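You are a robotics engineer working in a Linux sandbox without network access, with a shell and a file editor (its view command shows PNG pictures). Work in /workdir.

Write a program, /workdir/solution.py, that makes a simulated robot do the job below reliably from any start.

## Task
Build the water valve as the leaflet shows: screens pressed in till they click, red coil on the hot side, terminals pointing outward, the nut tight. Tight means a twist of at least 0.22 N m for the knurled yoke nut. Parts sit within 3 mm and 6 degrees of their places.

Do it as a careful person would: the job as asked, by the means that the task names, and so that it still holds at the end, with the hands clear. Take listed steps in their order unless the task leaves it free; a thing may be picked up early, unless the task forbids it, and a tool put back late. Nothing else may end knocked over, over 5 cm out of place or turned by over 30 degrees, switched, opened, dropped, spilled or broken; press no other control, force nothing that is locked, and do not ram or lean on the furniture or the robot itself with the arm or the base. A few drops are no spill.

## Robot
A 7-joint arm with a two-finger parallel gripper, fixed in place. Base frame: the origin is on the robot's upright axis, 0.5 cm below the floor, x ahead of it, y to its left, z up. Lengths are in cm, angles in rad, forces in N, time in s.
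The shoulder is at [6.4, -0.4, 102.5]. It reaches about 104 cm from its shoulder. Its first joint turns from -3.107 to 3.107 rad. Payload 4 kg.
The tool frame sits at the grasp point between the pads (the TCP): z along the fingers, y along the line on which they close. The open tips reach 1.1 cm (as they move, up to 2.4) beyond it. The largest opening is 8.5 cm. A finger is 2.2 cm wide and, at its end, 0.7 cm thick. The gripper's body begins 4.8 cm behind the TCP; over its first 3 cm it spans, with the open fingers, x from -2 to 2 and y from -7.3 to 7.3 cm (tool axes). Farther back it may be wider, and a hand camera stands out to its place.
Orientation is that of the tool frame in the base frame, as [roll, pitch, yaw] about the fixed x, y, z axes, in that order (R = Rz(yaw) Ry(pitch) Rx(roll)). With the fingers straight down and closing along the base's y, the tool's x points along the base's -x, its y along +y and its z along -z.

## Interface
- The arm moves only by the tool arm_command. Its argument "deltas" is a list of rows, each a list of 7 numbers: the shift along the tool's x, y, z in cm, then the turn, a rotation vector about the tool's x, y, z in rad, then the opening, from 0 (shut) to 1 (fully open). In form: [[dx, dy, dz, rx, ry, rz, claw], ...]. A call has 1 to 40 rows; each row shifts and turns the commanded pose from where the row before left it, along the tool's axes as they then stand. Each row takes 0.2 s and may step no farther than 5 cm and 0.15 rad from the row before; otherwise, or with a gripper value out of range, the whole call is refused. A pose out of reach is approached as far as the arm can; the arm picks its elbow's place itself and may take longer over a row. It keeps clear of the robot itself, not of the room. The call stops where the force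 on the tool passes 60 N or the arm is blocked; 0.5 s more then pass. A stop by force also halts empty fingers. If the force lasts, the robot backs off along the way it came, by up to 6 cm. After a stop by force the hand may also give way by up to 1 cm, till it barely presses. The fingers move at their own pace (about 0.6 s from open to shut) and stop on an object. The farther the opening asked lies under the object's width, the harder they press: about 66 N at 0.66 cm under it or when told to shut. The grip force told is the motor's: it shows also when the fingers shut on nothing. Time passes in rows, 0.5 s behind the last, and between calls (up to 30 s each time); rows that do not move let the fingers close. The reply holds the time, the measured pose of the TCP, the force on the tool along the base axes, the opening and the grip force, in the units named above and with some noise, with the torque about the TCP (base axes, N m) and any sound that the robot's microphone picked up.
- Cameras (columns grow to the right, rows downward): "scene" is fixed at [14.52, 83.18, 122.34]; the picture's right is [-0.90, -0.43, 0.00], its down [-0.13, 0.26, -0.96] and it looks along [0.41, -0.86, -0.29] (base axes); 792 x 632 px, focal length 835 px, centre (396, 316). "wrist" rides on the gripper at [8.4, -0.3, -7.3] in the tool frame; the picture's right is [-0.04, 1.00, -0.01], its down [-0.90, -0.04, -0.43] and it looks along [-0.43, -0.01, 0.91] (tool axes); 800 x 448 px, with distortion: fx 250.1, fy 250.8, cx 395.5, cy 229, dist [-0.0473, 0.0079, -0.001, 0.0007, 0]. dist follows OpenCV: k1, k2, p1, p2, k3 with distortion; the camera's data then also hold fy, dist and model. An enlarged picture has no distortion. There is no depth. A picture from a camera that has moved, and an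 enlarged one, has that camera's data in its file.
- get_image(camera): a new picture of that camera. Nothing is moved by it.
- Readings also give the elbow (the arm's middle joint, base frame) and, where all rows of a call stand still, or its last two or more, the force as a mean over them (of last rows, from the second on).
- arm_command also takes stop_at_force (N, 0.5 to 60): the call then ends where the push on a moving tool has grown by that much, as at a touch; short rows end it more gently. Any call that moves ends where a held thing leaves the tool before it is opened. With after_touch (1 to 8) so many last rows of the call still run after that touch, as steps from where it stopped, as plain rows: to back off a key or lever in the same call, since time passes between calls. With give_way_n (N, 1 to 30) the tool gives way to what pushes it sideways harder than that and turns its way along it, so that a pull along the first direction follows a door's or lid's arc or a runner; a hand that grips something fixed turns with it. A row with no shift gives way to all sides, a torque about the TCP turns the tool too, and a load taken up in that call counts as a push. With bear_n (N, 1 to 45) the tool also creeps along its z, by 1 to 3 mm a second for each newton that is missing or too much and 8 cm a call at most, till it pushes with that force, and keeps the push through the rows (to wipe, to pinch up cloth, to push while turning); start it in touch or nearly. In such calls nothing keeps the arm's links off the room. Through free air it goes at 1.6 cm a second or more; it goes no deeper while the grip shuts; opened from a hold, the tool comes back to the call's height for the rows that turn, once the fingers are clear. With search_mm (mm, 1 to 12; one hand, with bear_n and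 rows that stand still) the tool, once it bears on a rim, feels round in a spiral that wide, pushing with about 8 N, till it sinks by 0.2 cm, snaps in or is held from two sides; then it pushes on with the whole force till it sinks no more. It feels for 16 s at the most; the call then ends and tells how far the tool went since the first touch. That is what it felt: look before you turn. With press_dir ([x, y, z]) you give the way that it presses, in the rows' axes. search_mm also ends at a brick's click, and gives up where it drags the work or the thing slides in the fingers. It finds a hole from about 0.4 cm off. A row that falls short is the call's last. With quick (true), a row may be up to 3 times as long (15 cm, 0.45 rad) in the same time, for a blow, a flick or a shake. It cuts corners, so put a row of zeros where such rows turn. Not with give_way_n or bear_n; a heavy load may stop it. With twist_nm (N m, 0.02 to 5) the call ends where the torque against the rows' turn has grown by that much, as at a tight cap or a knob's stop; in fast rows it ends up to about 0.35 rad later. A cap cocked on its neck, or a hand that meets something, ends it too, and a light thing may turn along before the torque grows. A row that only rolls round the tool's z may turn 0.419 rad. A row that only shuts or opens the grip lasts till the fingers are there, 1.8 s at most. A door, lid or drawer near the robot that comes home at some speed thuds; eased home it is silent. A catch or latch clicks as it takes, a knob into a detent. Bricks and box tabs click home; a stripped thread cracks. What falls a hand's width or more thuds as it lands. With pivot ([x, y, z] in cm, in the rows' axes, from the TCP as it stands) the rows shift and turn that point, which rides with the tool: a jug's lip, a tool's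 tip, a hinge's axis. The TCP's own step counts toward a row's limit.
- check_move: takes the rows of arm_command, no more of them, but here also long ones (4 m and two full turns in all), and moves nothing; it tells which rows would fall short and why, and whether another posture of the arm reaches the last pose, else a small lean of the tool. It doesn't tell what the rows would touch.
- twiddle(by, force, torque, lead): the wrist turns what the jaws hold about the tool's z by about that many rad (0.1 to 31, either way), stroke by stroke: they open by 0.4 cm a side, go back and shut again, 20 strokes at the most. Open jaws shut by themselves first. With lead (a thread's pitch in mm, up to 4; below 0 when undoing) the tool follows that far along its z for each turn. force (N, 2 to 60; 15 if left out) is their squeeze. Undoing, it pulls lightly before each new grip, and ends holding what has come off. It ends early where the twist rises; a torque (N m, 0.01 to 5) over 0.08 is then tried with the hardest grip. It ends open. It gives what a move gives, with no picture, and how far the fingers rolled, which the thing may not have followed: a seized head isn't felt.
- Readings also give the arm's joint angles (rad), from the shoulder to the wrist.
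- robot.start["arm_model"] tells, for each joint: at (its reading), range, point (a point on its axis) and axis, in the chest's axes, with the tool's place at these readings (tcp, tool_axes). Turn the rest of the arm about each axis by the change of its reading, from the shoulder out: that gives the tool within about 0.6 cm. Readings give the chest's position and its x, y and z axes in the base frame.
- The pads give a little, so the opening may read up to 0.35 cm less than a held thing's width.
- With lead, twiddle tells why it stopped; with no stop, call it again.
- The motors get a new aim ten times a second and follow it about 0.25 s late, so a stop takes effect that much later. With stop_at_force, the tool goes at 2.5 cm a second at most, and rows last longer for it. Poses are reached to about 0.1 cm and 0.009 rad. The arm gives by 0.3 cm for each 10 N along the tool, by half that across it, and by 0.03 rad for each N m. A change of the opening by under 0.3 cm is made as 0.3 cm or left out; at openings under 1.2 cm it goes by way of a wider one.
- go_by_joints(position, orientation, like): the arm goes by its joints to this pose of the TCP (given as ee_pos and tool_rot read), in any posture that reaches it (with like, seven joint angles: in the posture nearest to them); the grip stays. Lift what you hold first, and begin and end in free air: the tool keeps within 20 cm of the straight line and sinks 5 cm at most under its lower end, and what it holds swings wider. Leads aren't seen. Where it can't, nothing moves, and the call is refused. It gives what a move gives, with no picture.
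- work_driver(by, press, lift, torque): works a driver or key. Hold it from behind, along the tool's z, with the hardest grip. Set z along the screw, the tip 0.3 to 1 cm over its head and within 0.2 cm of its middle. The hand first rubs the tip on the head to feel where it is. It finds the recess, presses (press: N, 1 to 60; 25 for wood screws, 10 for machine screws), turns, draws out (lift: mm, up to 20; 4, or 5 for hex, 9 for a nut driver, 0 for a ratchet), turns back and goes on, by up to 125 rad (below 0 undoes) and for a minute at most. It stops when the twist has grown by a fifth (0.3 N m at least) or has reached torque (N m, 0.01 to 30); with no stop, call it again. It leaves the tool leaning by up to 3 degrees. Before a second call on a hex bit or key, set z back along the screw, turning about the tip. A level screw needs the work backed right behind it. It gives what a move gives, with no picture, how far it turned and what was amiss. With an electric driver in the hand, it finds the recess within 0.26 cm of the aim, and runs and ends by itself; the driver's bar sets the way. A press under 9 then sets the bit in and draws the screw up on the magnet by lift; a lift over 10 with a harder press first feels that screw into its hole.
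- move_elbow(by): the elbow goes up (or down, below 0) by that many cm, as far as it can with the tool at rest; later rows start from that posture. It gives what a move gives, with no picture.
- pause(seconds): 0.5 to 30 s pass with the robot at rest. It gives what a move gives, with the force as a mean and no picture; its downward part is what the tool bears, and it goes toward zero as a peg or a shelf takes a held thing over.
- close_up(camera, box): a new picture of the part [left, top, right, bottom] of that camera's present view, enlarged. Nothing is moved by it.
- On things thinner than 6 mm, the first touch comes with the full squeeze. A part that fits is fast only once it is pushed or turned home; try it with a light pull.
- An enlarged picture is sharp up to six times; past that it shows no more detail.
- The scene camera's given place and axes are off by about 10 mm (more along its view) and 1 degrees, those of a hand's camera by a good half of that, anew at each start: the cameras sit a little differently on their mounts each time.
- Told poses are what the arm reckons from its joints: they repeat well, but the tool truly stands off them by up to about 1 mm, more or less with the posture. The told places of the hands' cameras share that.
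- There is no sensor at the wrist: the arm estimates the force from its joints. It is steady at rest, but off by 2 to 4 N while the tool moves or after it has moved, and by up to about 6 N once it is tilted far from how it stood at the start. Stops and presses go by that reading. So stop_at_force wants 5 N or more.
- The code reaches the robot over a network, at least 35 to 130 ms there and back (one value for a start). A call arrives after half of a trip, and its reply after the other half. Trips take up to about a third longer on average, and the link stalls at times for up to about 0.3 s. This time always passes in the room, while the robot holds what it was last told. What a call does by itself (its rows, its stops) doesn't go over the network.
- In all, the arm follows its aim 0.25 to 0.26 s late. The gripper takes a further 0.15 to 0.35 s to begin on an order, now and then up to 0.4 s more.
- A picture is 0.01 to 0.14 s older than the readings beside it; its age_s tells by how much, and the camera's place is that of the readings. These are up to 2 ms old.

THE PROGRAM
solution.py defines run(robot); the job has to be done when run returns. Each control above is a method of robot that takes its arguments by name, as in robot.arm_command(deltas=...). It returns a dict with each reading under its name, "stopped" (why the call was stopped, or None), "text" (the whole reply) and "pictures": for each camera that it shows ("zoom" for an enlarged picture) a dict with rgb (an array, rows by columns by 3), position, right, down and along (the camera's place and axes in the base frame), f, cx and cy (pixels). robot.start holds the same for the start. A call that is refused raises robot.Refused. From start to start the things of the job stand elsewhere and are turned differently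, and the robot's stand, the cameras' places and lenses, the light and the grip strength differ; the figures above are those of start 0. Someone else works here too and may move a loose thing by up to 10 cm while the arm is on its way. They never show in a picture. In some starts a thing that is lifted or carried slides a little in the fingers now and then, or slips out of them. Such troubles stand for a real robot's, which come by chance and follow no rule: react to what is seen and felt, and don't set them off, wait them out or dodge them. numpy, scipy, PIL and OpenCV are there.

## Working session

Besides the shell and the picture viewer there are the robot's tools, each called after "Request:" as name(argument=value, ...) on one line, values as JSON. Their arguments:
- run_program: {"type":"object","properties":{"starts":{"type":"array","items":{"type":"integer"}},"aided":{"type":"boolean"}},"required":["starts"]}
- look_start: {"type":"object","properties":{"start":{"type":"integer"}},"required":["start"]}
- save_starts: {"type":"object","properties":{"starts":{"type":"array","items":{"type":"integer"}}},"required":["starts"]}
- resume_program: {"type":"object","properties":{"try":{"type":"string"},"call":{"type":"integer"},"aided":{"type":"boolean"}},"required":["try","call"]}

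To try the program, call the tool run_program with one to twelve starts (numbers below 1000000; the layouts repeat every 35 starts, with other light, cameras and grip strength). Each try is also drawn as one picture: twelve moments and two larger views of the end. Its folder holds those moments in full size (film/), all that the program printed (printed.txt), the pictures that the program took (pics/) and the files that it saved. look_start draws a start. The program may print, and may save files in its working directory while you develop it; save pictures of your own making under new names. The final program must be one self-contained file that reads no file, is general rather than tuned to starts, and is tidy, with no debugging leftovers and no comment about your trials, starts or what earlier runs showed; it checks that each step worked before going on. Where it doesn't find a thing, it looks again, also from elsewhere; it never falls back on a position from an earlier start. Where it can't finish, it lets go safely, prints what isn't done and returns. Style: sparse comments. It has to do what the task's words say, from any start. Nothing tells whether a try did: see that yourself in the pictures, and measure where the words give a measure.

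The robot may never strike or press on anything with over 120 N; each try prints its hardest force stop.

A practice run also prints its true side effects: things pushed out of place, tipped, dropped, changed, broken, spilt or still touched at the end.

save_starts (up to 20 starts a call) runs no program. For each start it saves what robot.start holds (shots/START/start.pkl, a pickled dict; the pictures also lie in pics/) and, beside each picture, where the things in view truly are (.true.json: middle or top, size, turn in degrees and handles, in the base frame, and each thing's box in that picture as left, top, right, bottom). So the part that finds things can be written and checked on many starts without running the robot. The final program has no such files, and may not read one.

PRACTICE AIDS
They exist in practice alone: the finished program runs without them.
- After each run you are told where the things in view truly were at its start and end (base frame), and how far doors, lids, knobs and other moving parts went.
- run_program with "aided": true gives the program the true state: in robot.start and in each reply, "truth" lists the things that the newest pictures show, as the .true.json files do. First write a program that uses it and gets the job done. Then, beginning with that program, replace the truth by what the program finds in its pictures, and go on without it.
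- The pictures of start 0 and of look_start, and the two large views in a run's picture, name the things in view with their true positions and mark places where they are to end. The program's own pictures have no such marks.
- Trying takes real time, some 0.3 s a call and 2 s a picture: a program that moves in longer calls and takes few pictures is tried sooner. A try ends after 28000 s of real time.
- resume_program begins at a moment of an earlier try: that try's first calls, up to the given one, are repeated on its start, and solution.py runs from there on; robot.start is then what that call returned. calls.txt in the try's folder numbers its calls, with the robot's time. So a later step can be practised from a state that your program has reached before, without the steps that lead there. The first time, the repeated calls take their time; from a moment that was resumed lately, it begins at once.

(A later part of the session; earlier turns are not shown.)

View /workdir/tmp/m.jpg

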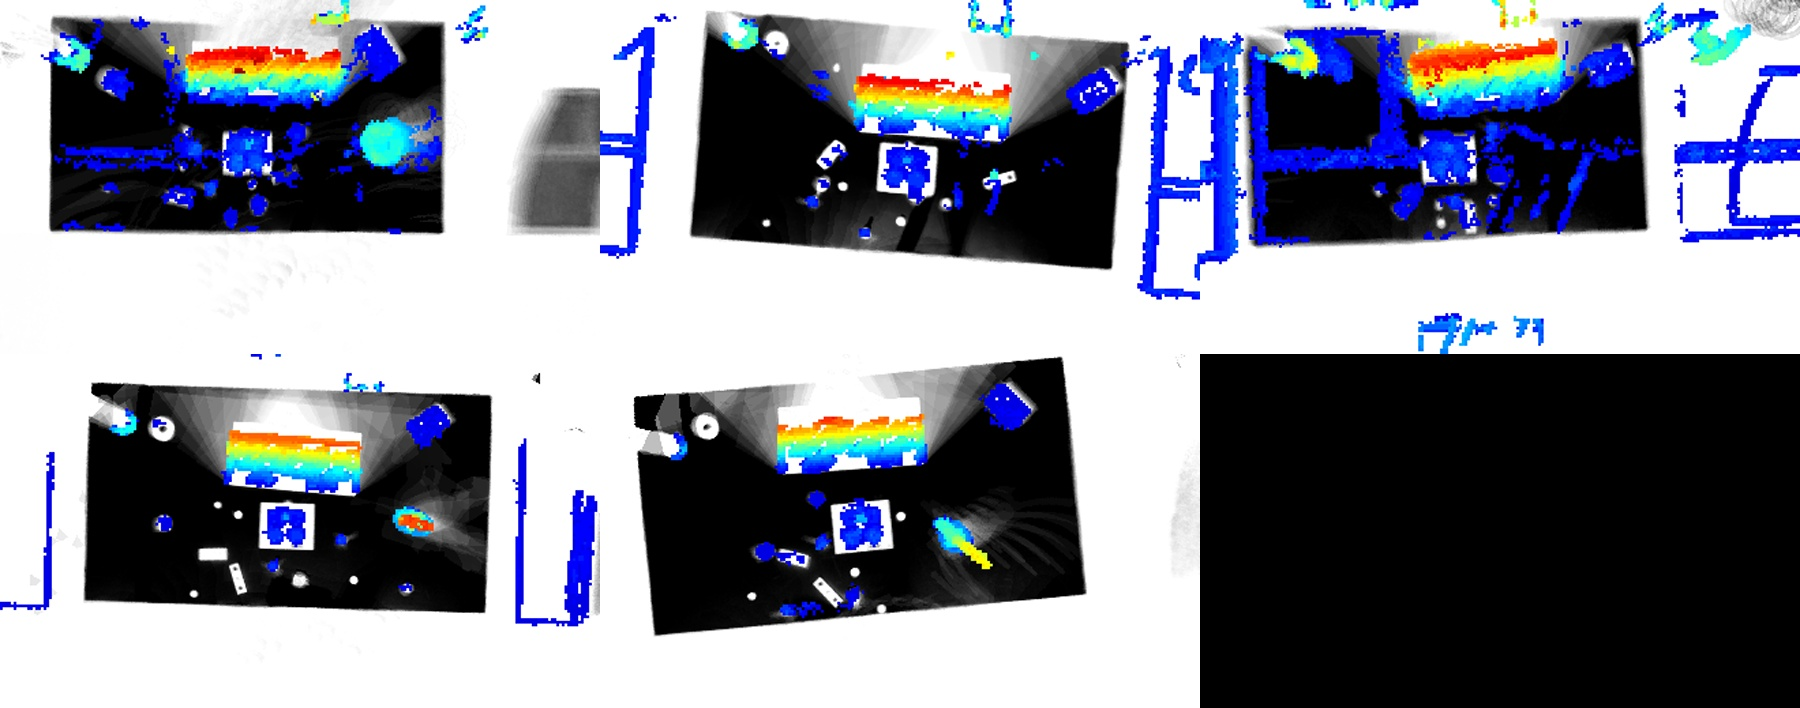

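```bash
cd /workdir && ls -la . src dev tmp runs | head -150 && wc -l src/*.py
```

```text
.:
total 84
drwxr-xr-x 10 agent agent  4096 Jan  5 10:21 .
drwxr-xr-x 22 root  root   4096 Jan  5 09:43 ..
drwxr-xr-x  2 agent agent  4096 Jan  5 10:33 __pycache__
drwxr-xr-x  2 agent agent  4096 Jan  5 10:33 dev
drwxr-xr-x  2 agent agent  4096 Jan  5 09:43 pics
drwxr-xr-x 22 agent agent  4096 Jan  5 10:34 runs
drwxr-xr-x 44 agent agent  4096 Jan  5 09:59 shots
-rw-r--r--  1 agent agent 40475 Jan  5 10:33 solution.py
drwxr-xr-x  2 agent agent  4096 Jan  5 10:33 src
drwxr-xr-x  3 agent agent  4096 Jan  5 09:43 start0
drwxr-xr-x  2 agent agent  4096 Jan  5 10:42 tmp

dev:
total 32
drwxr-xr-x  2 agent agent 4096 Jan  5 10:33 .
drwxr-xr-x 10 agent agent 4096 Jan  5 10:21 ..
-rw-r--r--  1 agent agent 2480 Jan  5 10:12 base0.py
-rwxr-xr-x  1 agent agent  203 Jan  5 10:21 build.sh
-rw-r--r--  1 agent agent 1528 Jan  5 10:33 drv_collect.py
-rw-r--r--  1 agent agent 1529 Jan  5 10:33 drv_log.py
-rw-r--r--  1 agent agent 1351 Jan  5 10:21 drv_survey.py
-rw-r--r--  1 agent agent 1956 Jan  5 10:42 lib.py

runs:
total 88
drwxr-xr-x 22 agent agent 4096 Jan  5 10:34 .
drwxr-xr-x 10 agent agent 4096 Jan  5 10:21 ..
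drwxr-xr-x  4 agent agent 4096 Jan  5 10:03 004_start3
drwxr-xr-x  4 agent agent 4096 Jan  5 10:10 005_start3
drwxr-xr-x  4 agent agent 4096 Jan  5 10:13 006_start3
drwxr-xr-x  4 agent agent 4096 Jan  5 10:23 007_start0
drwxr-xr-x  4 agent agent 4096 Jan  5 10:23 007_start12
drwxr-xr-x  4 agent agent 4096 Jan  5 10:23 007_start13
drwxr-xr-x  4 agent agent 4096 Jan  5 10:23 007_start16
drwxr-xr-x  4 agent agent 4096 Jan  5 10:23 007_start2
drwxr-xr-x  4 agent agent 4096 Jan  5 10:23 007_start20
drwxr-xr-x  4 agent agent 4096 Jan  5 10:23 007_start27
drwxr-xr-x  4 agent agent 4096 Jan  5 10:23 007_start29
drwxr-xr-x  4 agent agent 4096 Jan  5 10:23 007_start34
drwxr-xr-x  4 agent agent 4096 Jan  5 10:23 007_start4
drwxr-xr-x  4 agent agent 4096 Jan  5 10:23 007_start7
drwxr-xr-x  4 agent agent 4096 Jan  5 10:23 007_start8
drwxr-xr-x  4 agent agent 4096 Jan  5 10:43 008_start12
drwxr-xr-x  4 agent agent 4096 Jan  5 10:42 008_start2
drwxr-xr-x  4 agent agent 4096 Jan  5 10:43 008_start20
drwxr-xr-x  4 agent agent 4096 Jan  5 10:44 008_start27
drwxr-xr-x  4 agent agent 4096 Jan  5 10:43 008_start8

src:
total 56
drwxr-xr-x  2 agent agent 4096 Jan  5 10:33 .
drwxr-xr-x 10 agent agent 4096 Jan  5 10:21 ..
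-rw-r--r--  1 agent agent 1399 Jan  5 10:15 10_geom.py
-rw-r--r--  1 agent agent 4031 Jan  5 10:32 20_shape.py
-rw-r--r--  1 agent agent 3068 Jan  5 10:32 30_parts.py
-rw-r--r--  1 agent agent 7665 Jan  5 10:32 40_view.py
-rw-r--r--  1 agent agent 5557 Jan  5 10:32 50_arm.py
-rw-r--r--  1 agent agent 7489 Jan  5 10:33 60_room.py
-rw-r--r--  1 agent agent 8195 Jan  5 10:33 70_cell.py

tmp:
total 720
drwxr-xr-x  2 agent agent   4096 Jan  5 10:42 .
drwxr-xr-x 10 agent agent   4096 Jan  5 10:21 ..
-rw-r--r--  1 agent agent 266807 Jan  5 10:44 m.jpg
-rw-r--r--  1 agent agent 427505 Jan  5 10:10 m2.jpg
-rw-r--r--  1 agent agent    624 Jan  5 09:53 mont.py
-rw-r--r--  1 agent agent   2131 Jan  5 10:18 t1.py
-rw-r--r--  1 agent agent   2267 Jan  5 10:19 t2.py
-rw-r--r--  1 agent agent    693 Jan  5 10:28 t3.py
-rw-r--r--  1 agent agent   1438 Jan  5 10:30 t4.py
-rw-r--r--  1 agent agent   1229 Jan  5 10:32 t5.py
-rw-r--r--  1 agent agent   1624 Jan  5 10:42 t6.py
   67 src/10_geom.py
   87 src/20_shape.py
   65 src/30_parts.py
  140 src/40_view.py
  126 src/50_arm.py
  143 src/60_room.py
  154 src/70_cell.py
  782 total
```

```bash
cd /workdir && cat src/10_geom.py src/20_shape.py src/30_parts.py src/40_view.py
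```

```text
"""Builds the water valve: screens, diaphragms, plungers, guides, coils, yoke, nut. Lengths in cm."""
import itertools
from functools import cached_property

import cv2
import numpy as np
from numpy.linalg import inv, norm
from scipy import ndimage
from scipy.spatial.transform import Rotation

PI = np.pi
UP = np.array([0., 0., 1.])


class Failed(Exception):
    """A step did not work; it may be tried again."""


# ---------------------------------------------------------------- frames

def frame(shift=(0, 0, 0), turn=(0, 0, 0)):
    T = np.eye(4)
    T[:3, :3] = cv2.Rodrigues(np.array(turn, float))[0]
    T[:3, 3] = shift
    return T


def spin(yaw):
    return frame(turn=(0, 0, yaw))


def pitch(angle):
    return frame(turn=(0, angle, 0))


def raised(T, height):
    return frame((0, 0, height)) @ T


def apply(T, points):
    return np.asarray(points, float) @ T[:3, :3].T + T[:3, 3]


def rotvec(T):
    return Rotation.from_matrix(T[:3, :3]).as_rotvec()


def wrap(angle):
    return (angle + PI) % (2 * PI) - PI


def bearing(v):
    return np.arctan2(v[1], v[0])


def unit(v):
    return v / np.maximum(norm(v, axis=-1, keepdims=True), 1e-9)


def ramp(x, low, high):
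    return np.clip((x - low) / (high - low), 0, 1)


def circle(radius, z, x=0., y=0., n=24):
    a = np.arange(n) * 2 * PI / n
    return np.c_[x + radius * np.cos(a), y + radius * np.sin(a), np.full(n, z)]


# ---------------------------------------------------------------- shapes

class Shape:
    """Upright cylinders and boxes, with the edges that a camera can see on them."""

    def __init__(self, step=0.12):
        self.step = step
        self.cylinders, self.boxes, self.hulls = [], [], []
        self.points, self.tangents = np.zeros((0, 3)), np.zeros((0, 3))

    def _edge(self, points, tangents):
        self.points = np.r_[self.points, points]
        self.tangents = np.r_[self.tangents, np.broadcast_to(tangents, points.shape)]
        return self

    def _along(self, a, b):
        a, b = np.array(a, float), np.array(b, float)
        n = max(1, round(norm(b - a) / self.step))
        return a + np.outer((np.arange(n) + .5) / n, b - a)

    def line(self, *corners):
        for a, b in zip(corners, corners[1:]):
            self._edge(self._along(a, b), unit(np.subtract(b, a)))
        return self

    def ring(self, radius, z, x=0., y=0.):
        points = circle(radius, z, x, y, max(20, round(2 * PI * radius / self.step)))
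        return self._edge(points, np.cross(UP, points - (x, y, z)) / radius)

    def cylinder(self, radius, z0, z1, x=0., y=0., colour=None, rims=(0, 1)):
        self.cylinders.append((radius, z0, z1, np.array([x, y])))
        self.hulls.append((np.r_[circle(radius, z0, x, y), circle(radius, z1, x, y)], colour))
        for i in rims:
            self.ring(radius, (z0, z1)[i], x, y)
        return self

    def box(self, xs, ys, zs, colour=None, edges=True):
        corners = np.array(list(itertools.product(xs, ys, zs)), float)
        self.boxes.append((corners.min(0), corners.max(0)))
        self.hulls.append((corners, colour))
        for a, b in itertools.combinations(corners, 2):
            if edges and np.count_nonzero(a != b) == 1:
                self.line(a, b)
        return self

    def hides(self, points, eye, slack=0.012):
        ray = eye - points
        ray[np.abs(ray) < 1e-9] = 1e-9
        hidden = np.zeros(len(points), bool)
        for low, high in self.boxes:
            a, b = (low + slack - points) / ray, (high - slack - points) / ray
            hidden |= np.maximum(np.minimum(a, b).max(1), 0) < np.maximum(a, b).min(1)
        flat = (ray[:, :2] ** 2).sum(1)
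        for radius, z0, z1, centre in self.cylinders:
            off = points[:, :2] - centre
            mid = -(off * ray[:, :2]).sum(1) / flat
            half = np.sqrt(np.maximum(mid ** 2 - ((off ** 2).sum(1) - (radius - slack) ** 2) / flat, 0))
            a, b = (z0 + slack - points[:, 2]) / ray[:, 2], (z1 - slack - points[:, 2]) / ray[:, 2]
            enter = np.maximum(np.maximum(mid - half, np.minimum(a, b)), 0)
            hidden |= enter < np.minimum(mid + half, np.maximum(a, b))
        return hidden

    def edges(self, eye):
        points, tangents = [self.points], [self.tangents]
        for radius, z0, z1, centre in self.cylinders:
            off = eye[:2] - centre
            if norm(off) > 1.5 * radius:
                for a in bearing(off) + np.arccos(radius / norm(off)) * np.array([-1, 1]):
                    x, y = centre + radius * np.array([np.cos(a), np.sin(a)])
                    points.append(self._along((x, y, z0), (x, y, z1)))
                    tangents.append(np.broadcast_to(UP, points[-1].shape))
        points, tangents = np.concatenate(points), np.concatenate(tangents)
        seen = ~self.hides(points, eye)
        return points[seen], tangents[seen]

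    def distance(self, points):
        gaps = [np.maximum(low - points, points - high) for low, high in self.boxes]
        gaps += [np.stack([norm(points[..., :2] - centre, axis=-1) - radius,
                           np.maximum(z0 - points[..., 2], points[..., 2] - z1)], -1)
                 for radius, z0, z1, centre in self.cylinders]
        return np.min([norm(np.maximum(gap, 0), axis=-1) + np.minimum(gap.max(-1), 0) for gap in gaps], 0)

    @cached_property
    def corners(self):
        return np.concatenate([hull for hull, _ in self.hulls])


# ---------------------------------------------------------------- the kit, at a scale of one

SIDE, INLET_X = 3.0, -5.2
PLATE_TOP, BOWL_FLOOR, BOWL_RIM, INLET_RIM, STUD_TOP = .4, 3.0, 3.7, 5.0, 8.75


def valve_shape():
    shape = Shape(step=.15)
    shape.box((-9., 4.6), (-8, 8), (0, PLATE_TOP), edges=False).box((-3.8, -1.6), (-6, 6), (.4, .8), edges=False)
    shape.box((-1, 1), (-3, 3), (.4, 2.4), edges=False).box((0, 4.8), (-.8, .8), (.8, 2.4), edges=False)
    shape.cylinder(.3, 4.2, STUD_TOP, rims=())
    for y in (-SIDE, SIDE):
        shape.box((INLET_X, 0), (y - 1, y + 1), (.4, 2.4), edges=False)
        shape.cylinder(1.56, .4, BOWL_RIM, 0, y, rims=(1,)).ring(1.15, BOWL_RIM, 0, y)
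        shape.cylinder(1.35, .4, INLET_RIM, INLET_X, y, rims=(1,)).ring(1.03, INLET_RIM, INLET_X, y)
        shape.cylinder(1.6, 2.85, 3.25, INLET_X, y)
        shape.line(*[(-7.9 + .7 * a, y + 1.8 * b, .42) for a, b in ((1, 1), (1, -1), (-1, -1), (-1, 1), (1, 1))])
    shape.step = .5
    return shape.line(*[(x, y, PLATE_TOP) for x, y in ((-9., -8), (4.6, -8), (4.6, 8), (-9., 8), (-9., -8))])


def coil_shape(colour):
    shape = Shape().box((-1.4, 1.4), (-1.4, 1.4), (0, 2.6), colour).box((1.4, 2.1), (-.9, .9), (.7, 1.9), colour)
    for y in (-.55, .55):
        shape.box((2.3, 3.1), (y - .04, y + .04), (1., 1.6), 'yellow')
    return shape.ring(.66, 2.6).ring(.66, 0)


def yoke_shape():
    shape = Shape().box((-4.4, 4.4), (-1.3, 1.3), (0, .2), 'grey')
    shape.box((-4.4, 4.4), (-1.3, -1.14), (.2, 1.1), 'grey').box((-4.4, 4.4), (1.14, 1.3), (.2, 1.1), 'grey')
    for radius, x in ((.7, -SIDE), (.38, 0), (.7, SIDE)):
        shape.ring(radius, .2, x).ring(radius, 0, x)
    return shape


def rack_shape():
    shape = Shape().box((-4, 4), (-1.6, 1.6), (0, 1.4), 'grey')
    return shape.ring(.39, 1.4, -2.2).ring(.39, 1.4, 2.2)


SHAPES = {
    'valve': valve_shape(),
    'screen': Shape().cylinder(.99, 0, .45, colour='yellow').ring(.8, .45)
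                     .box((-.75, .75), (-.15, .15), (.45, 2.), 'yellow'),
    'diaphragm': Shape().cylinder(1.1, 0, .3, colour='grey').cylinder(.6, .3, 1.7, colour='grey', rims=(1,))
                        .ring(.39, 1.7),
    'plunger': Shape(step=.08).cylinder(.33, 0, 2.8, colour='grey'),
    'guide': Shape().cylinder(1.1, 0, 2., colour='yellow').cylinder(.6, 2., 5.4, colour='yellow').ring(.4, 5.5),
    'red coil': coil_shape('red'), 'blue coil': coil_shape('blue'), 'yoke': yoke_shape(), 'rack': rack_shape(),
    'nut': Shape().cylinder(.8, 0, 1.3, colour='grey').cylinder(1.4, 1.3, 2.5, colour='grey').ring(.33, 2.5).ring(.33, 0),
}



def finger_shape(width):
    """The two pads, in the tool's frame."""
    shape, tip = Shape(), tip_reach(width)
    for side in (-1, 1):
        inner, outer = side * width / 2, side * (width / 2 + .65)
        shape.line((1.1, outer, tip - 1.6), (1.1, outer, tip - .5)).line((-1.1, inner, tip - 3.3), (-1.1, inner, tip - .5))
        shape.line((.96, inner, tip - .14), (.96, outer, tip - .14)).line((-.6, inner, tip), (.6, inner, tip))
    return shape


# ---------------------------------------------------------------- pictures

class View:
    """A picture and the told pose of its camera."""

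    def __init__(self, picture):
        self.rgb = np.ascontiguousarray(picture['rgb'], np.uint8)
        self.size = np.array(self.rgb.shape[1::-1])
        self.focal = np.array([picture['f'], picture.get('fy', picture['f'])], float)
        self.centre = np.array([picture['cx'], picture['cy']], float)
        self.dist = np.array(picture.get('dist', np.zeros(5)), float)
        axes = np.array([picture['right'], picture['down'], picture['along']], float).T
        self.told = frame(picture['position'], Rotation.from_matrix(axes).as_rotvec())
        self.pose = self.told

    def pixels(self, points):
        """Pixels of points that are given in the camera's frame."""
        depth = np.maximum(points[..., 2], .1)
        x, y = np.clip(points[..., 0] / depth, -4, 4), np.clip(points[..., 1] / depth, -4, 4)
        if self.dist.any():
            k1, k2, p1, p2, k3 = self.dist
            rr = x * x + y * y
            gain = np.maximum(1 + rr * (k1 + rr * (k2 + rr * k3)), .7)
            x, y = (x * gain + 2 * p1 * x * y + p2 * (rr + 2 * x * x),
                    y * gain + 2 * p2 * x * y + p1 * (rr + 2 * y * y))
        return np.stack([x, y], -1) * self.focal + self.centre

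    def project(self, points):
        return self.pixels(apply(inv(self.pose), points))

    def inside(self, uv, margin=0):
        return ((uv >= margin) & (uv <= self.size - 1 - margin)).all(-1)

    def on_level(self, uv, z):
        """Where the rays of these pixels meet the height z."""
        uv = np.asarray(uv, float)
        rays = np.concatenate([(uv - self.centre) / self.focal, np.ones(uv.shape[:-1] + (1,))], -1)
        for _ in range(25 if self.dist.any() else 0):
            rays[..., :2] -= .4 * (self.pixels(rays) - uv) / self.focal
        rays = rays @ self.pose[:3, :3].T
        return self.pose[:3, 3] + rays * (z - self.pose[2, 3]) / np.minimum(rays[..., 2:], -.05)

    @cached_property
    def log(self):
        return np.log(cv2.GaussianBlur(self.rgb.astype(np.float32), (0, 0), .7) + 25)

    @cached_property
    def colours(self):
        """For each colour class a map from 0 to 1. The table is the picture's main green-blue tint."""
        soft = cv2.GaussianBlur(self.rgb.astype(np.float32), (0, 0), .6 if self.dist.any() else 1.2)
        red, green, blue = np.moveaxis(np.log(soft + 8), -1, 0)
        cool, cold, light = green - red, blue - green, soft[..., 1:].max(-1)
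        likely = (cool > .16) & (cold > -.8 * cool) & (cold < .7 * cool) & (light > 40)
        if likely.mean() < .01:
            likely = cool >= np.percentile(cool, 99)
        a, b = max(np.median(cool[likely]), .2), np.median(cold[likely])
        tint, bluer = (a * cool + b * cold) / (a * a + b * b), (a * cold - b * cool) / np.hypot(a, b)
        dim = min(.62 * np.percentile(light[likely], 15), 48)
        maps = {
            'table': ramp(tint, .48, .72) * ramp(bluer, .3, .2) * ramp(bluer, -.22, -.12) * ramp(light, .8 * dim, 1.1 * dim),
            'yellow': ramp(cold - .3 * min(b, 0), -.22, -.4) * ramp(cool + .6 * cold, .1, -.05) * ramp(cool - cold, -.3, -.1),
            'red': ramp(cool, -.25, -.45) * ramp(cool - cold, -.15, -.35),
            'blue': ramp(bluer, .19, .29) * ramp(cold, .2, .32) * ramp(cool, -.15, 0)}
        maps['grey'] = np.clip(1 - sum(maps.values()), 0, 1)
        return {name: m.astype(np.float32) for name, m in maps.items()}

    def sample(self, image, points):
        uv = self.project(points)
        u, v = np.moveaxis(np.clip(np.round(uv), 0, self.size - 1).astype(int), -1, 0)
        return image[v, u] * self.inside(uv)

    def nearest_edges(self, uv, normals, reach):
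        """Distance along each normal to the likeliest edge, and how clear that edge is."""
        step = max(.5, reach / 10)
        offsets = np.arange(-26, 27) * step
        sideways = np.linspace(-1, 1, 5)[:, None, None, None] * (2 + step) * (normals[:, ::-1] * (1, -1))[:, None]
        grid = (uv[:, None] + offsets[:, None] * normals[:, None] + sideways).astype(np.float32)
        profile = cv2.remap(self.log, grid.reshape(-1, len(offsets), 2), None, cv2.INTER_LINEAR,
                            borderMode=cv2.BORDER_REPLICATE).reshape(5, len(uv), -1, 3).mean(0)
        slope = ndimage.gaussian_filter1d(profile, 1., axis=1, order=1, mode='nearest')
        strength = norm(slope - .5 * slope.mean(-1, keepdims=True), axis=-1) / min(step, 1.)
        clear = strength ** 2 / (strength ** 2 + .025 ** 2)
        peak = strength >= ndimage.maximum_filter1d(strength, 3, axis=1)
        merit = peak * clear * strength ** .25 * np.exp(-.5 * (offsets / reach) ** 2)
        rows, best = np.arange(len(uv)), merit[:, 1:-1].argmax(1) + 1
        a, b, c = (strength[rows, best + k] for k in (-1, 0, 1))
        fine = np.clip((a - c) / np.minimum(2 * (a - 2 * b + c), -1e-9), -.5, .5)
        return offsets[best] + fine * step, clear[rows, best] * (merit[rows, best] > 0)


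def outline(view, shape, M, covers=()):
    """The visible edge points of a shape that M puts in the camera's frame, their pixels and normals."""
    points, tangents = shape.edges(inv(M)[:3, 3])
    uv = view.pixels(apply(M, points))
    keep = view.inside(uv, 3)
    for cover, C in covers:
        keep &= ~cover.hides(apply(inv(C) @ M, points), inv(C)[:3, 3])
    points, tangents, uv = points[keep], tangents[keep], uv[keep]
    along = unit(view.pixels(apply(M, points + .01 * tangents)) - uv)
    return points, uv, along[:, ::-1] * (1, -1)


def fit(scene, spread, reaches=(.15, .1, .06, .04, .025, .02), start=None):
    """Adjusts x till the shapes of scene(x), a list of (view, shape, M, covers), lie on the pictures' edges.

    spread is how far each entry of x may lie from zero. Gives x and, for each item, the share of edges found.
    """
    spread = np.array(spread, float)
    free = np.flatnonzero(spread)
    x = np.zeros(len(spread)) if start is None else np.array(start, float)
    for reach in reaches:
        matches, weights, widths, shares = [], [], [], []
        for view, shape, M, covers in scene(x):
            points, uv, normals = outline(view, shape, M, covers)
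            offset = clear = np.zeros(0)
            zoom = width = 1.
            if len(points):
                zoom = view.focal[0] / max(apply(M, points)[:, 2].mean(), 1.)
                width = max(1.5, reach * zoom)
                offset, clear = view.nearest_edges(uv, normals, width)
            matches.append((points, uv + offset[:, None] * normals, normals / zoom))
            weights.append(clear)
            widths.append(np.full(len(points), .7 * width / zoom))
            shares.append((np.sqrt(clear) * (np.abs(offset) < width)).sum() / max(len(points), 12))

        def misses(x):
            return np.concatenate([((view.pixels(apply(M, points)) - goal) * normals).sum(1)
                                   for (view, _, M, _), (points, goal, normals) in zip(scene(x), matches)])

        weights, widths, miss = np.concatenate(weights), np.concatenate(widths), misses(x)
        J = np.array([(misses(x + 1e-4 * np.eye(len(x))[i]) - miss) / 1e-4 for i in free]).T
        change = np.zeros(len(free))
        for soften in (4, 2, 1, 1):
            w = weights / (1 + ((miss + J @ change) / widths / soften) ** 2) ** 2 / (3 * widths) ** 2
            change = -np.linalg.solve((J.T * w) @ J + np.diag(spread[free] ** -2.),
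                                      (J.T * w) @ miss + x[free] / spread[free] ** 2)
        x[free] += change
    return x, np.array(shares)
```

```bash
cd /workdir && cat src/50_arm.py src/60_room.py
```

```text
# ---------------------------------------------------------------- arm

DOWN = np.diag([-1., 1., -1., 1.])
WIDEST = 8.5


def tool_pose(place, yaw, lean=0.):
    """Fingers down; at yaw 0 the camera is on the -x side, and a positive lean lifts the camera."""
    return frame(place) @ spin(yaw) @ pitch(lean) @ DOWN


def yaw_and_swing(T):
    _, _, z, w = Rotation.from_matrix((T @ DOWN)[:3, :3]).as_quat()
    yaw = 2 * np.arctan2(z, w)
    return yaw, rotvec(spin(-yaw) @ T @ DOWN)


def tip_reach(width):
    """How far the fingertips stand beyond the TCP at this opening."""
    return np.sqrt(5.72 ** 2 - (width / 2 - .55) ** 2) - 3.29


def hand_balls(width):
    """Balls (x, y, z, radius) in the tool's frame that enclose fingers, camera and wrist."""
    half, tip = width / 2, tip_reach(width)
    side = [(x, half + .33, tip - z, .4) for x in (-.7, 0, .7) for z in (.4, 1.2)]
    side += [(0, half + .6, tip - 2.5, 1.), (0, half + .7, tip - 3.7, 1.1), (0, half + 1.5, tip - 5.3, 1.6),
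             (0, 3.5 + .4 * half, -5.4, 2.), (0, 4.3 + .24 * half, -7.8, 2.), (5.5, 2.5, -17, 2.8)]
    middle = [(0, 0, -6.8, 2.), (0, 0, -11, 4.2), (0, 0, -15, 4.6), (0, 0, -20, 4.7), (0, 0, -25, 4.7),
              (0, 0, -31, 5.5), (9, 0, -8.8, 3.2), (6, 0, -12, 2.5)]
    return np.r_[side, np.multiply(side, (1, -1, 1, 1)), middle]


class Arm:
    """Moves the tool through absolute poses and keeps the latest readings."""

    def __init__(self, robot):
        self.robot = robot
        self.note(robot.start)
        self.aim = self.pose.copy()
        self.opening = min(self.width, WIDEST)
        model = robot.start['arm_model']
        joints = np.array(model['point'], float)
        self.shoulder = np.array(robot.start['chest position']) + (*joints[0, :2], joints[1, 2])
        self.links = norm(np.diff([joints[1], joints[3], joints[5], model['tcp']], axis=0), axis=1)

    def note(self, reply):
        self.reply = reply
        self.pose = frame(reply['ee_pos'], Rotation.from_euler('xyz', reply['tool_rot']).as_rotvec())
        self.force = np.array(reply['force'], float)
        self.width = reply['grip_width']
        return reply

    def azimuth(self, place):
        return bearing(place[:2] - self.shoulder[:2])

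    def wind(self, T):
        """About where the last joint stands in this pose."""
        return wrap(yaw_and_swing(T)[0] - self.azimuth(T[:3, 3]) + PI)

    def slack(self, T):
        """How far inside the reach of the arm, with its elbow up, a pose lies; below zero it is outside."""
        upper, fore, hand = self.links
        wrist = T[:3, 3] - hand * T[:3, 2] - self.shoulder
        far = norm(wrist)
        along = np.clip((upper ** 2 - fore ** 2 + far ** 2) / (2 * far), -upper, upper)
        above = unit(UP - wrist * wrist[2] / far ** 2)
        elbow = along * wrist / far + np.sqrt(upper ** 2 - along ** 2) * above
        bend = np.arccos(np.clip(unit(wrist - elbow) @ T[:3, 2], -1, 1))
        return min(upper + fore - 1.2 - far, far - 27, 20 * (2. - bend))

    def between(self, A, B, step=4., turn=.14):
        """Poses on the straight way from A to B, turning the way that the last joint allows."""
        (yaw, swing), (_, swing_b) = yaw_and_swing(A), yaw_and_swing(B)
        wind = self.wind(A)
        if A is self.aim:
            joint = self.reply['joint angles'][6]
            wind = joint + wrap(wind - joint)
        roll = self.wind(B) - wind + wrap(self.azimuth(B[:3, 3]) - self.azimuth(A[:3, 3]))
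        shift = B[:3, 3] - A[:3, 3]
        n = int(max(norm(shift) / step, np.hypot(roll, norm(swing_b - swing)) / turn)) + 1
        return [frame(A[:3, 3] + t * shift) @ spin(yaw + t * roll) @ frame(turn=swing + t * (swing_b - swing)) @ DOWN
                for t in np.arange(1, n + 1) / n]

    def send(self, poses, **options):
        """Runs through the poses; gives the reason if the arm stopped short."""
        for first in range(0, len(poses), 40):
            rows = []
            for T in poses[first:first + 40]:
                step = inv(self.aim) @ T
                rows.append([round(float(v), 6) for v in (*step[:3, 3], *rotvec(step), self.opening / WIDEST)])
                self.aim = T
            stopped = self.note(self.robot.arm_command(deltas=rows, **options))['stopped']
            if stopped:
                self.aim = self.pose.copy()
                return stopped
        return None

    def go(self, *goals, step=4., **options):
        poses = [self.aim]
        for goal in goals:
            poses += self.between(poses[-1], goal, step)
        stopped = self.send(poses[1:] + [goals[-1]], **options)
        off = inv(self.aim) @ self.pose
        if norm(off[:3, 3]) > .2 or norm(rotvec(off)) > .012:
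            self.aim = self.pose.copy()
        return stopped

    def grip(self, opening):
        self.opening = float(np.clip(opening, 0, WIDEST))
        self.send([self.aim] * 2)


def open_sight(view, mount, width):
    """Mask of the pixels that the hand does not cover; mount is the camera's pose in the tool's frame."""
    mask = np.ones(view.rgb.shape[:2], np.float32)
    ball = np.concatenate([circle(np.cos(a), np.sin(a), n=12) for a in np.linspace(-1.2, 1.2, 5)])
    for *centre, radius in hand_balls(width):
        if centre[0] < 4 and centre[2] > -12:
            points = apply(inv(mount), centre + (radius + 1.) * ball)
            uv = view.pixels(points[points[:, 2] > .5])
            if len(uv) > 2:
                cv2.fillConvexPoly(mask, cv2.convexHull(uv.astype(np.int32)), 0)
    return mask


# ---------------------------------------------------------------- the table and what stands on it

def disc(diameter):
    return cv2.getStructuringElement(cv2.MORPH_ELLIPSE, (int(diameter) | 1,) * 2)


class Table:
    """The table's top as wide views from above show it."""
    CELL = .4

    def __init__(self, shoulder, z):
        self.shoulder, self.z = shoulder, z
        self.corner = shoulder[:2] + (-30, -104)
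        self.cells = self.corner + self.CELL * np.stack(np.mgrid[:340, :520], -1)
        self.heights = self.gap = None

    def level(self, z, every=1):
        cells = self.cells[::every, ::every]
        return np.dstack([cells, np.full(cells.shape[:2], z)])

    def flatten(self, views, z, colour='table', every=1):
        """Each view's map of a colour on the level z, and where it shows that level."""
        points = self.level(z, every)
        return (np.array([view.sample(view.colours[colour] * view.open, points) for view in views]),
                np.array([view.sample(view.open, points) for view in views]))

    def find_height(self, views):
        """The level on which the outlines in all views coincide."""
        borders = [cv2.GaussianBlur(cv2.morphologyEx(view.colours['table'], cv2.MORPH_GRADIENT, disc(3)), (0, 0), 1.5)
                   * view.open for view in views]

        def agreement(z):
            maps = np.array([view.sample(border, self.level(z, 2)) for view, border in zip(views, borders)])
            return (maps.sum(0) ** 2).sum() / (maps ** 2).sum()

        for offsets in (np.arange(-12, 12.1, 1.), np.arange(-1, 1.1, .25)):
            self.z = max(self.z + offsets, key=agreement)

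    def find_valve(self, views):
        """The valve's body, roughly: the plate with red and blue marks in the right places."""
        bare, shown = self.flatten(views, self.z + .3)
        taken = (bare.sum(0) < .3 * shown.sum(0)).astype(np.uint8)
        count, labels = cv2.connectedComponents(cv2.morphologyEx(taken, cv2.MORPH_OPEN, disc(7 / self.CELL)))
        labelled = np.array([(x, y, .4) for x in (-8.4, -7.9, -7.4) for y in (1.6, 2.5, 3.5, 4.4)])
        marks = np.r_[labelled, circle(1.5, 3.2, INLET_X, SIDE)]
        found = []
        for i in range(1, count):
            (x, y), sides, angle = cv2.minAreaRect(self.cells[labels == i].astype(np.float32))
            if min(sides) < 10 or max(sides) > 23:
                continue
            for quarter in range(4):
                scale = np.sqrt((labels == i).sum() * self.CELL ** 2 + 10) / 14.75
                pose = frame((x, y, self.z)) @ spin(np.radians(angle) + quarter * PI / 2) @ frame((2.2 * scale, 0, 0))
                points = apply(pose, np.r_[marks, marks * (1, -1, 1)] * (scale, scale, 1))
                found.append((np.mean([view.sample(view.colours['red'] + view.colours['blue'], points) for view in views]),
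                              Thing('valve', pose, (scale, 1.))))
        best = max(found, key=lambda f: f[0], default=(0,))
        if best[0] < .03:
            raise Failed('the valve body was not found')
        return best[1]

    def stereo(self, first, second):
        """Points on the edges that two wide views from the same height both show."""
        base = first.pose[:3, 3] - second.pose[:3, 3]
        focal, half, most = 200., 400, 128
        rays = np.dstack([*(np.mgrid[-half:half, -half:half][::-1] / focal), np.ones((2 * half, 2 * half))])
        across = unit(np.cross(UP, base))
        rays = rays @ np.array([-unit(base), across, np.cross(-unit(base), across)])
        images, shown = [], []
        for view in (first, second):
            uv = view.project(view.pose[:3, 3] + 10 * rays).astype(np.float32)
            images.append(cv2.remap(np.uint8(100 * (view.log - 3.2)), uv, None, cv2.INTER_LINEAR))
            shown.append(cv2.erode(cv2.remap(view.open, uv, None, cv2.INTER_NEAREST), disc(9)) > 0)
        matcher = cv2.StereoSGBM_create(0, most, 5, P1=400, P2=1600, disp12MaxDiff=1, preFilterCap=31,
                                        uniquenessRatio=15, speckleWindowSize=40, speckleRange=1)
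        shift = matcher.compute(*images) / 16
        slope = [np.abs(cv2.Sobel(image, cv2.CV_32F, 1, 0)).max(-1) for image in images]
        other = np.abs(cv2.Sobel(images[0], cv2.CV_32F, 0, 1)).max(-1)
        v, u = np.nonzero(shown[0] & (shift > 8) & (slope[0] > 32) & (slope[0] > .45 * other))
        match = np.maximum(np.round(u - shift[v, u]).astype(int), 0)
        good = shown[1][v, match] & (slope[1][v, match] > 24)
        return (first.pose[:3, 3] + rays[v, u] * (focal * norm(base) / shift[v, u])[:, None])[good]

    def map_heights(self, views):
        """The heights of whatever stands on the table, where at least three pairs of views agree."""
        shape, size = (*self.cells[::2, ::2].shape[:2], 44), 2 * self.CELL
        votes, hits = np.zeros(shape, np.uint8), np.zeros(shape, bool)
        for first, second in itertools.combinations(views, 2):
            if 3 < norm(first.pose[:3, 3] - second.pose[:3, 3]) < 12.5:
                index = np.round((self.stereo(first, second) - (*self.corner, self.z)) / size).astype(int)
                hit = np.zeros(shape, bool)
                hit[tuple(index[((index >= 0) & (index < shape)).all(1)].T)] = True
                votes += ndimage.maximum_filter(hit, 3)
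                hits |= hit
        solid = hits & (votes >= 3)
        solid[..., :4] = False
        labels, _ = ndimage.label(ndimage.maximum_filter(solid, 2), np.ones((3, 3, 3)))
        solid &= np.bincount(labels[solid], minlength=labels.max() + 1)[labels] >= 8
        self.heights = (solid * np.arange(shape[2]) * size).max(-1).astype(np.float32)

    def map_obstacles(self, known):
        """Distances to all that is higher than the table, but for the known things."""
        size, heights = 2 * self.CELL, self.heights.copy()
        tops = np.c_[self.cells[::2, ::2][heights > 0], self.z + heights[heights > 0]]
        heights[heights > 0] *= np.all([thing.distance(tops) > 2.2 for thing in known], 0)
        self.heights = heights
        solid = cv2.morphologyEx(heights, cv2.MORPH_CLOSE, disc(7))[..., None] > (np.arange(50) + .01) * size
        solid[0, 0, 0] = True
        self.gap = ndimage.distance_transform_edt(~solid, size) - ndimage.distance_transform_edt(solid, size) - size * ~solid

    def distance(self, points):
        """Distance to the obstacles and to the robot's own column."""
        column = norm(points[:, :2] - self.shoulder[:2], axis=1) - 12
        if self.gap is None:
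            return column
        index = (points - (*self.corner, self.z)) / (2 * self.CELL)
        return np.minimum(ndimage.map_coordinates(self.gap, index.T, order=1, mode='nearest'), column)


class Thing:
    """A part, the rack or the valve's body at a pose; scale holds the kit's factors across and upright."""

    def __init__(self, kind, pose, scale):
        self.kind, self.pose, self.scale = kind, pose, scale
        self.shape = SHAPES[kind]
        self.stretch = np.diag([scale[0], scale[0], scale[1], 1])
        self.score = 0.

    @property
    def frame(self):
        return self.pose @ self.stretch

    @property
    def middle(self):
        return apply(self.frame, (0, 0, self.shape.corners[:, 2].max() / 2))

    def at(self, pose):
        return Thing(self.kind, pose, self.scale)

    def distance(self, points):
        return self.shape.distance(apply(inv(self.frame), points)) * self.scale[0]
```

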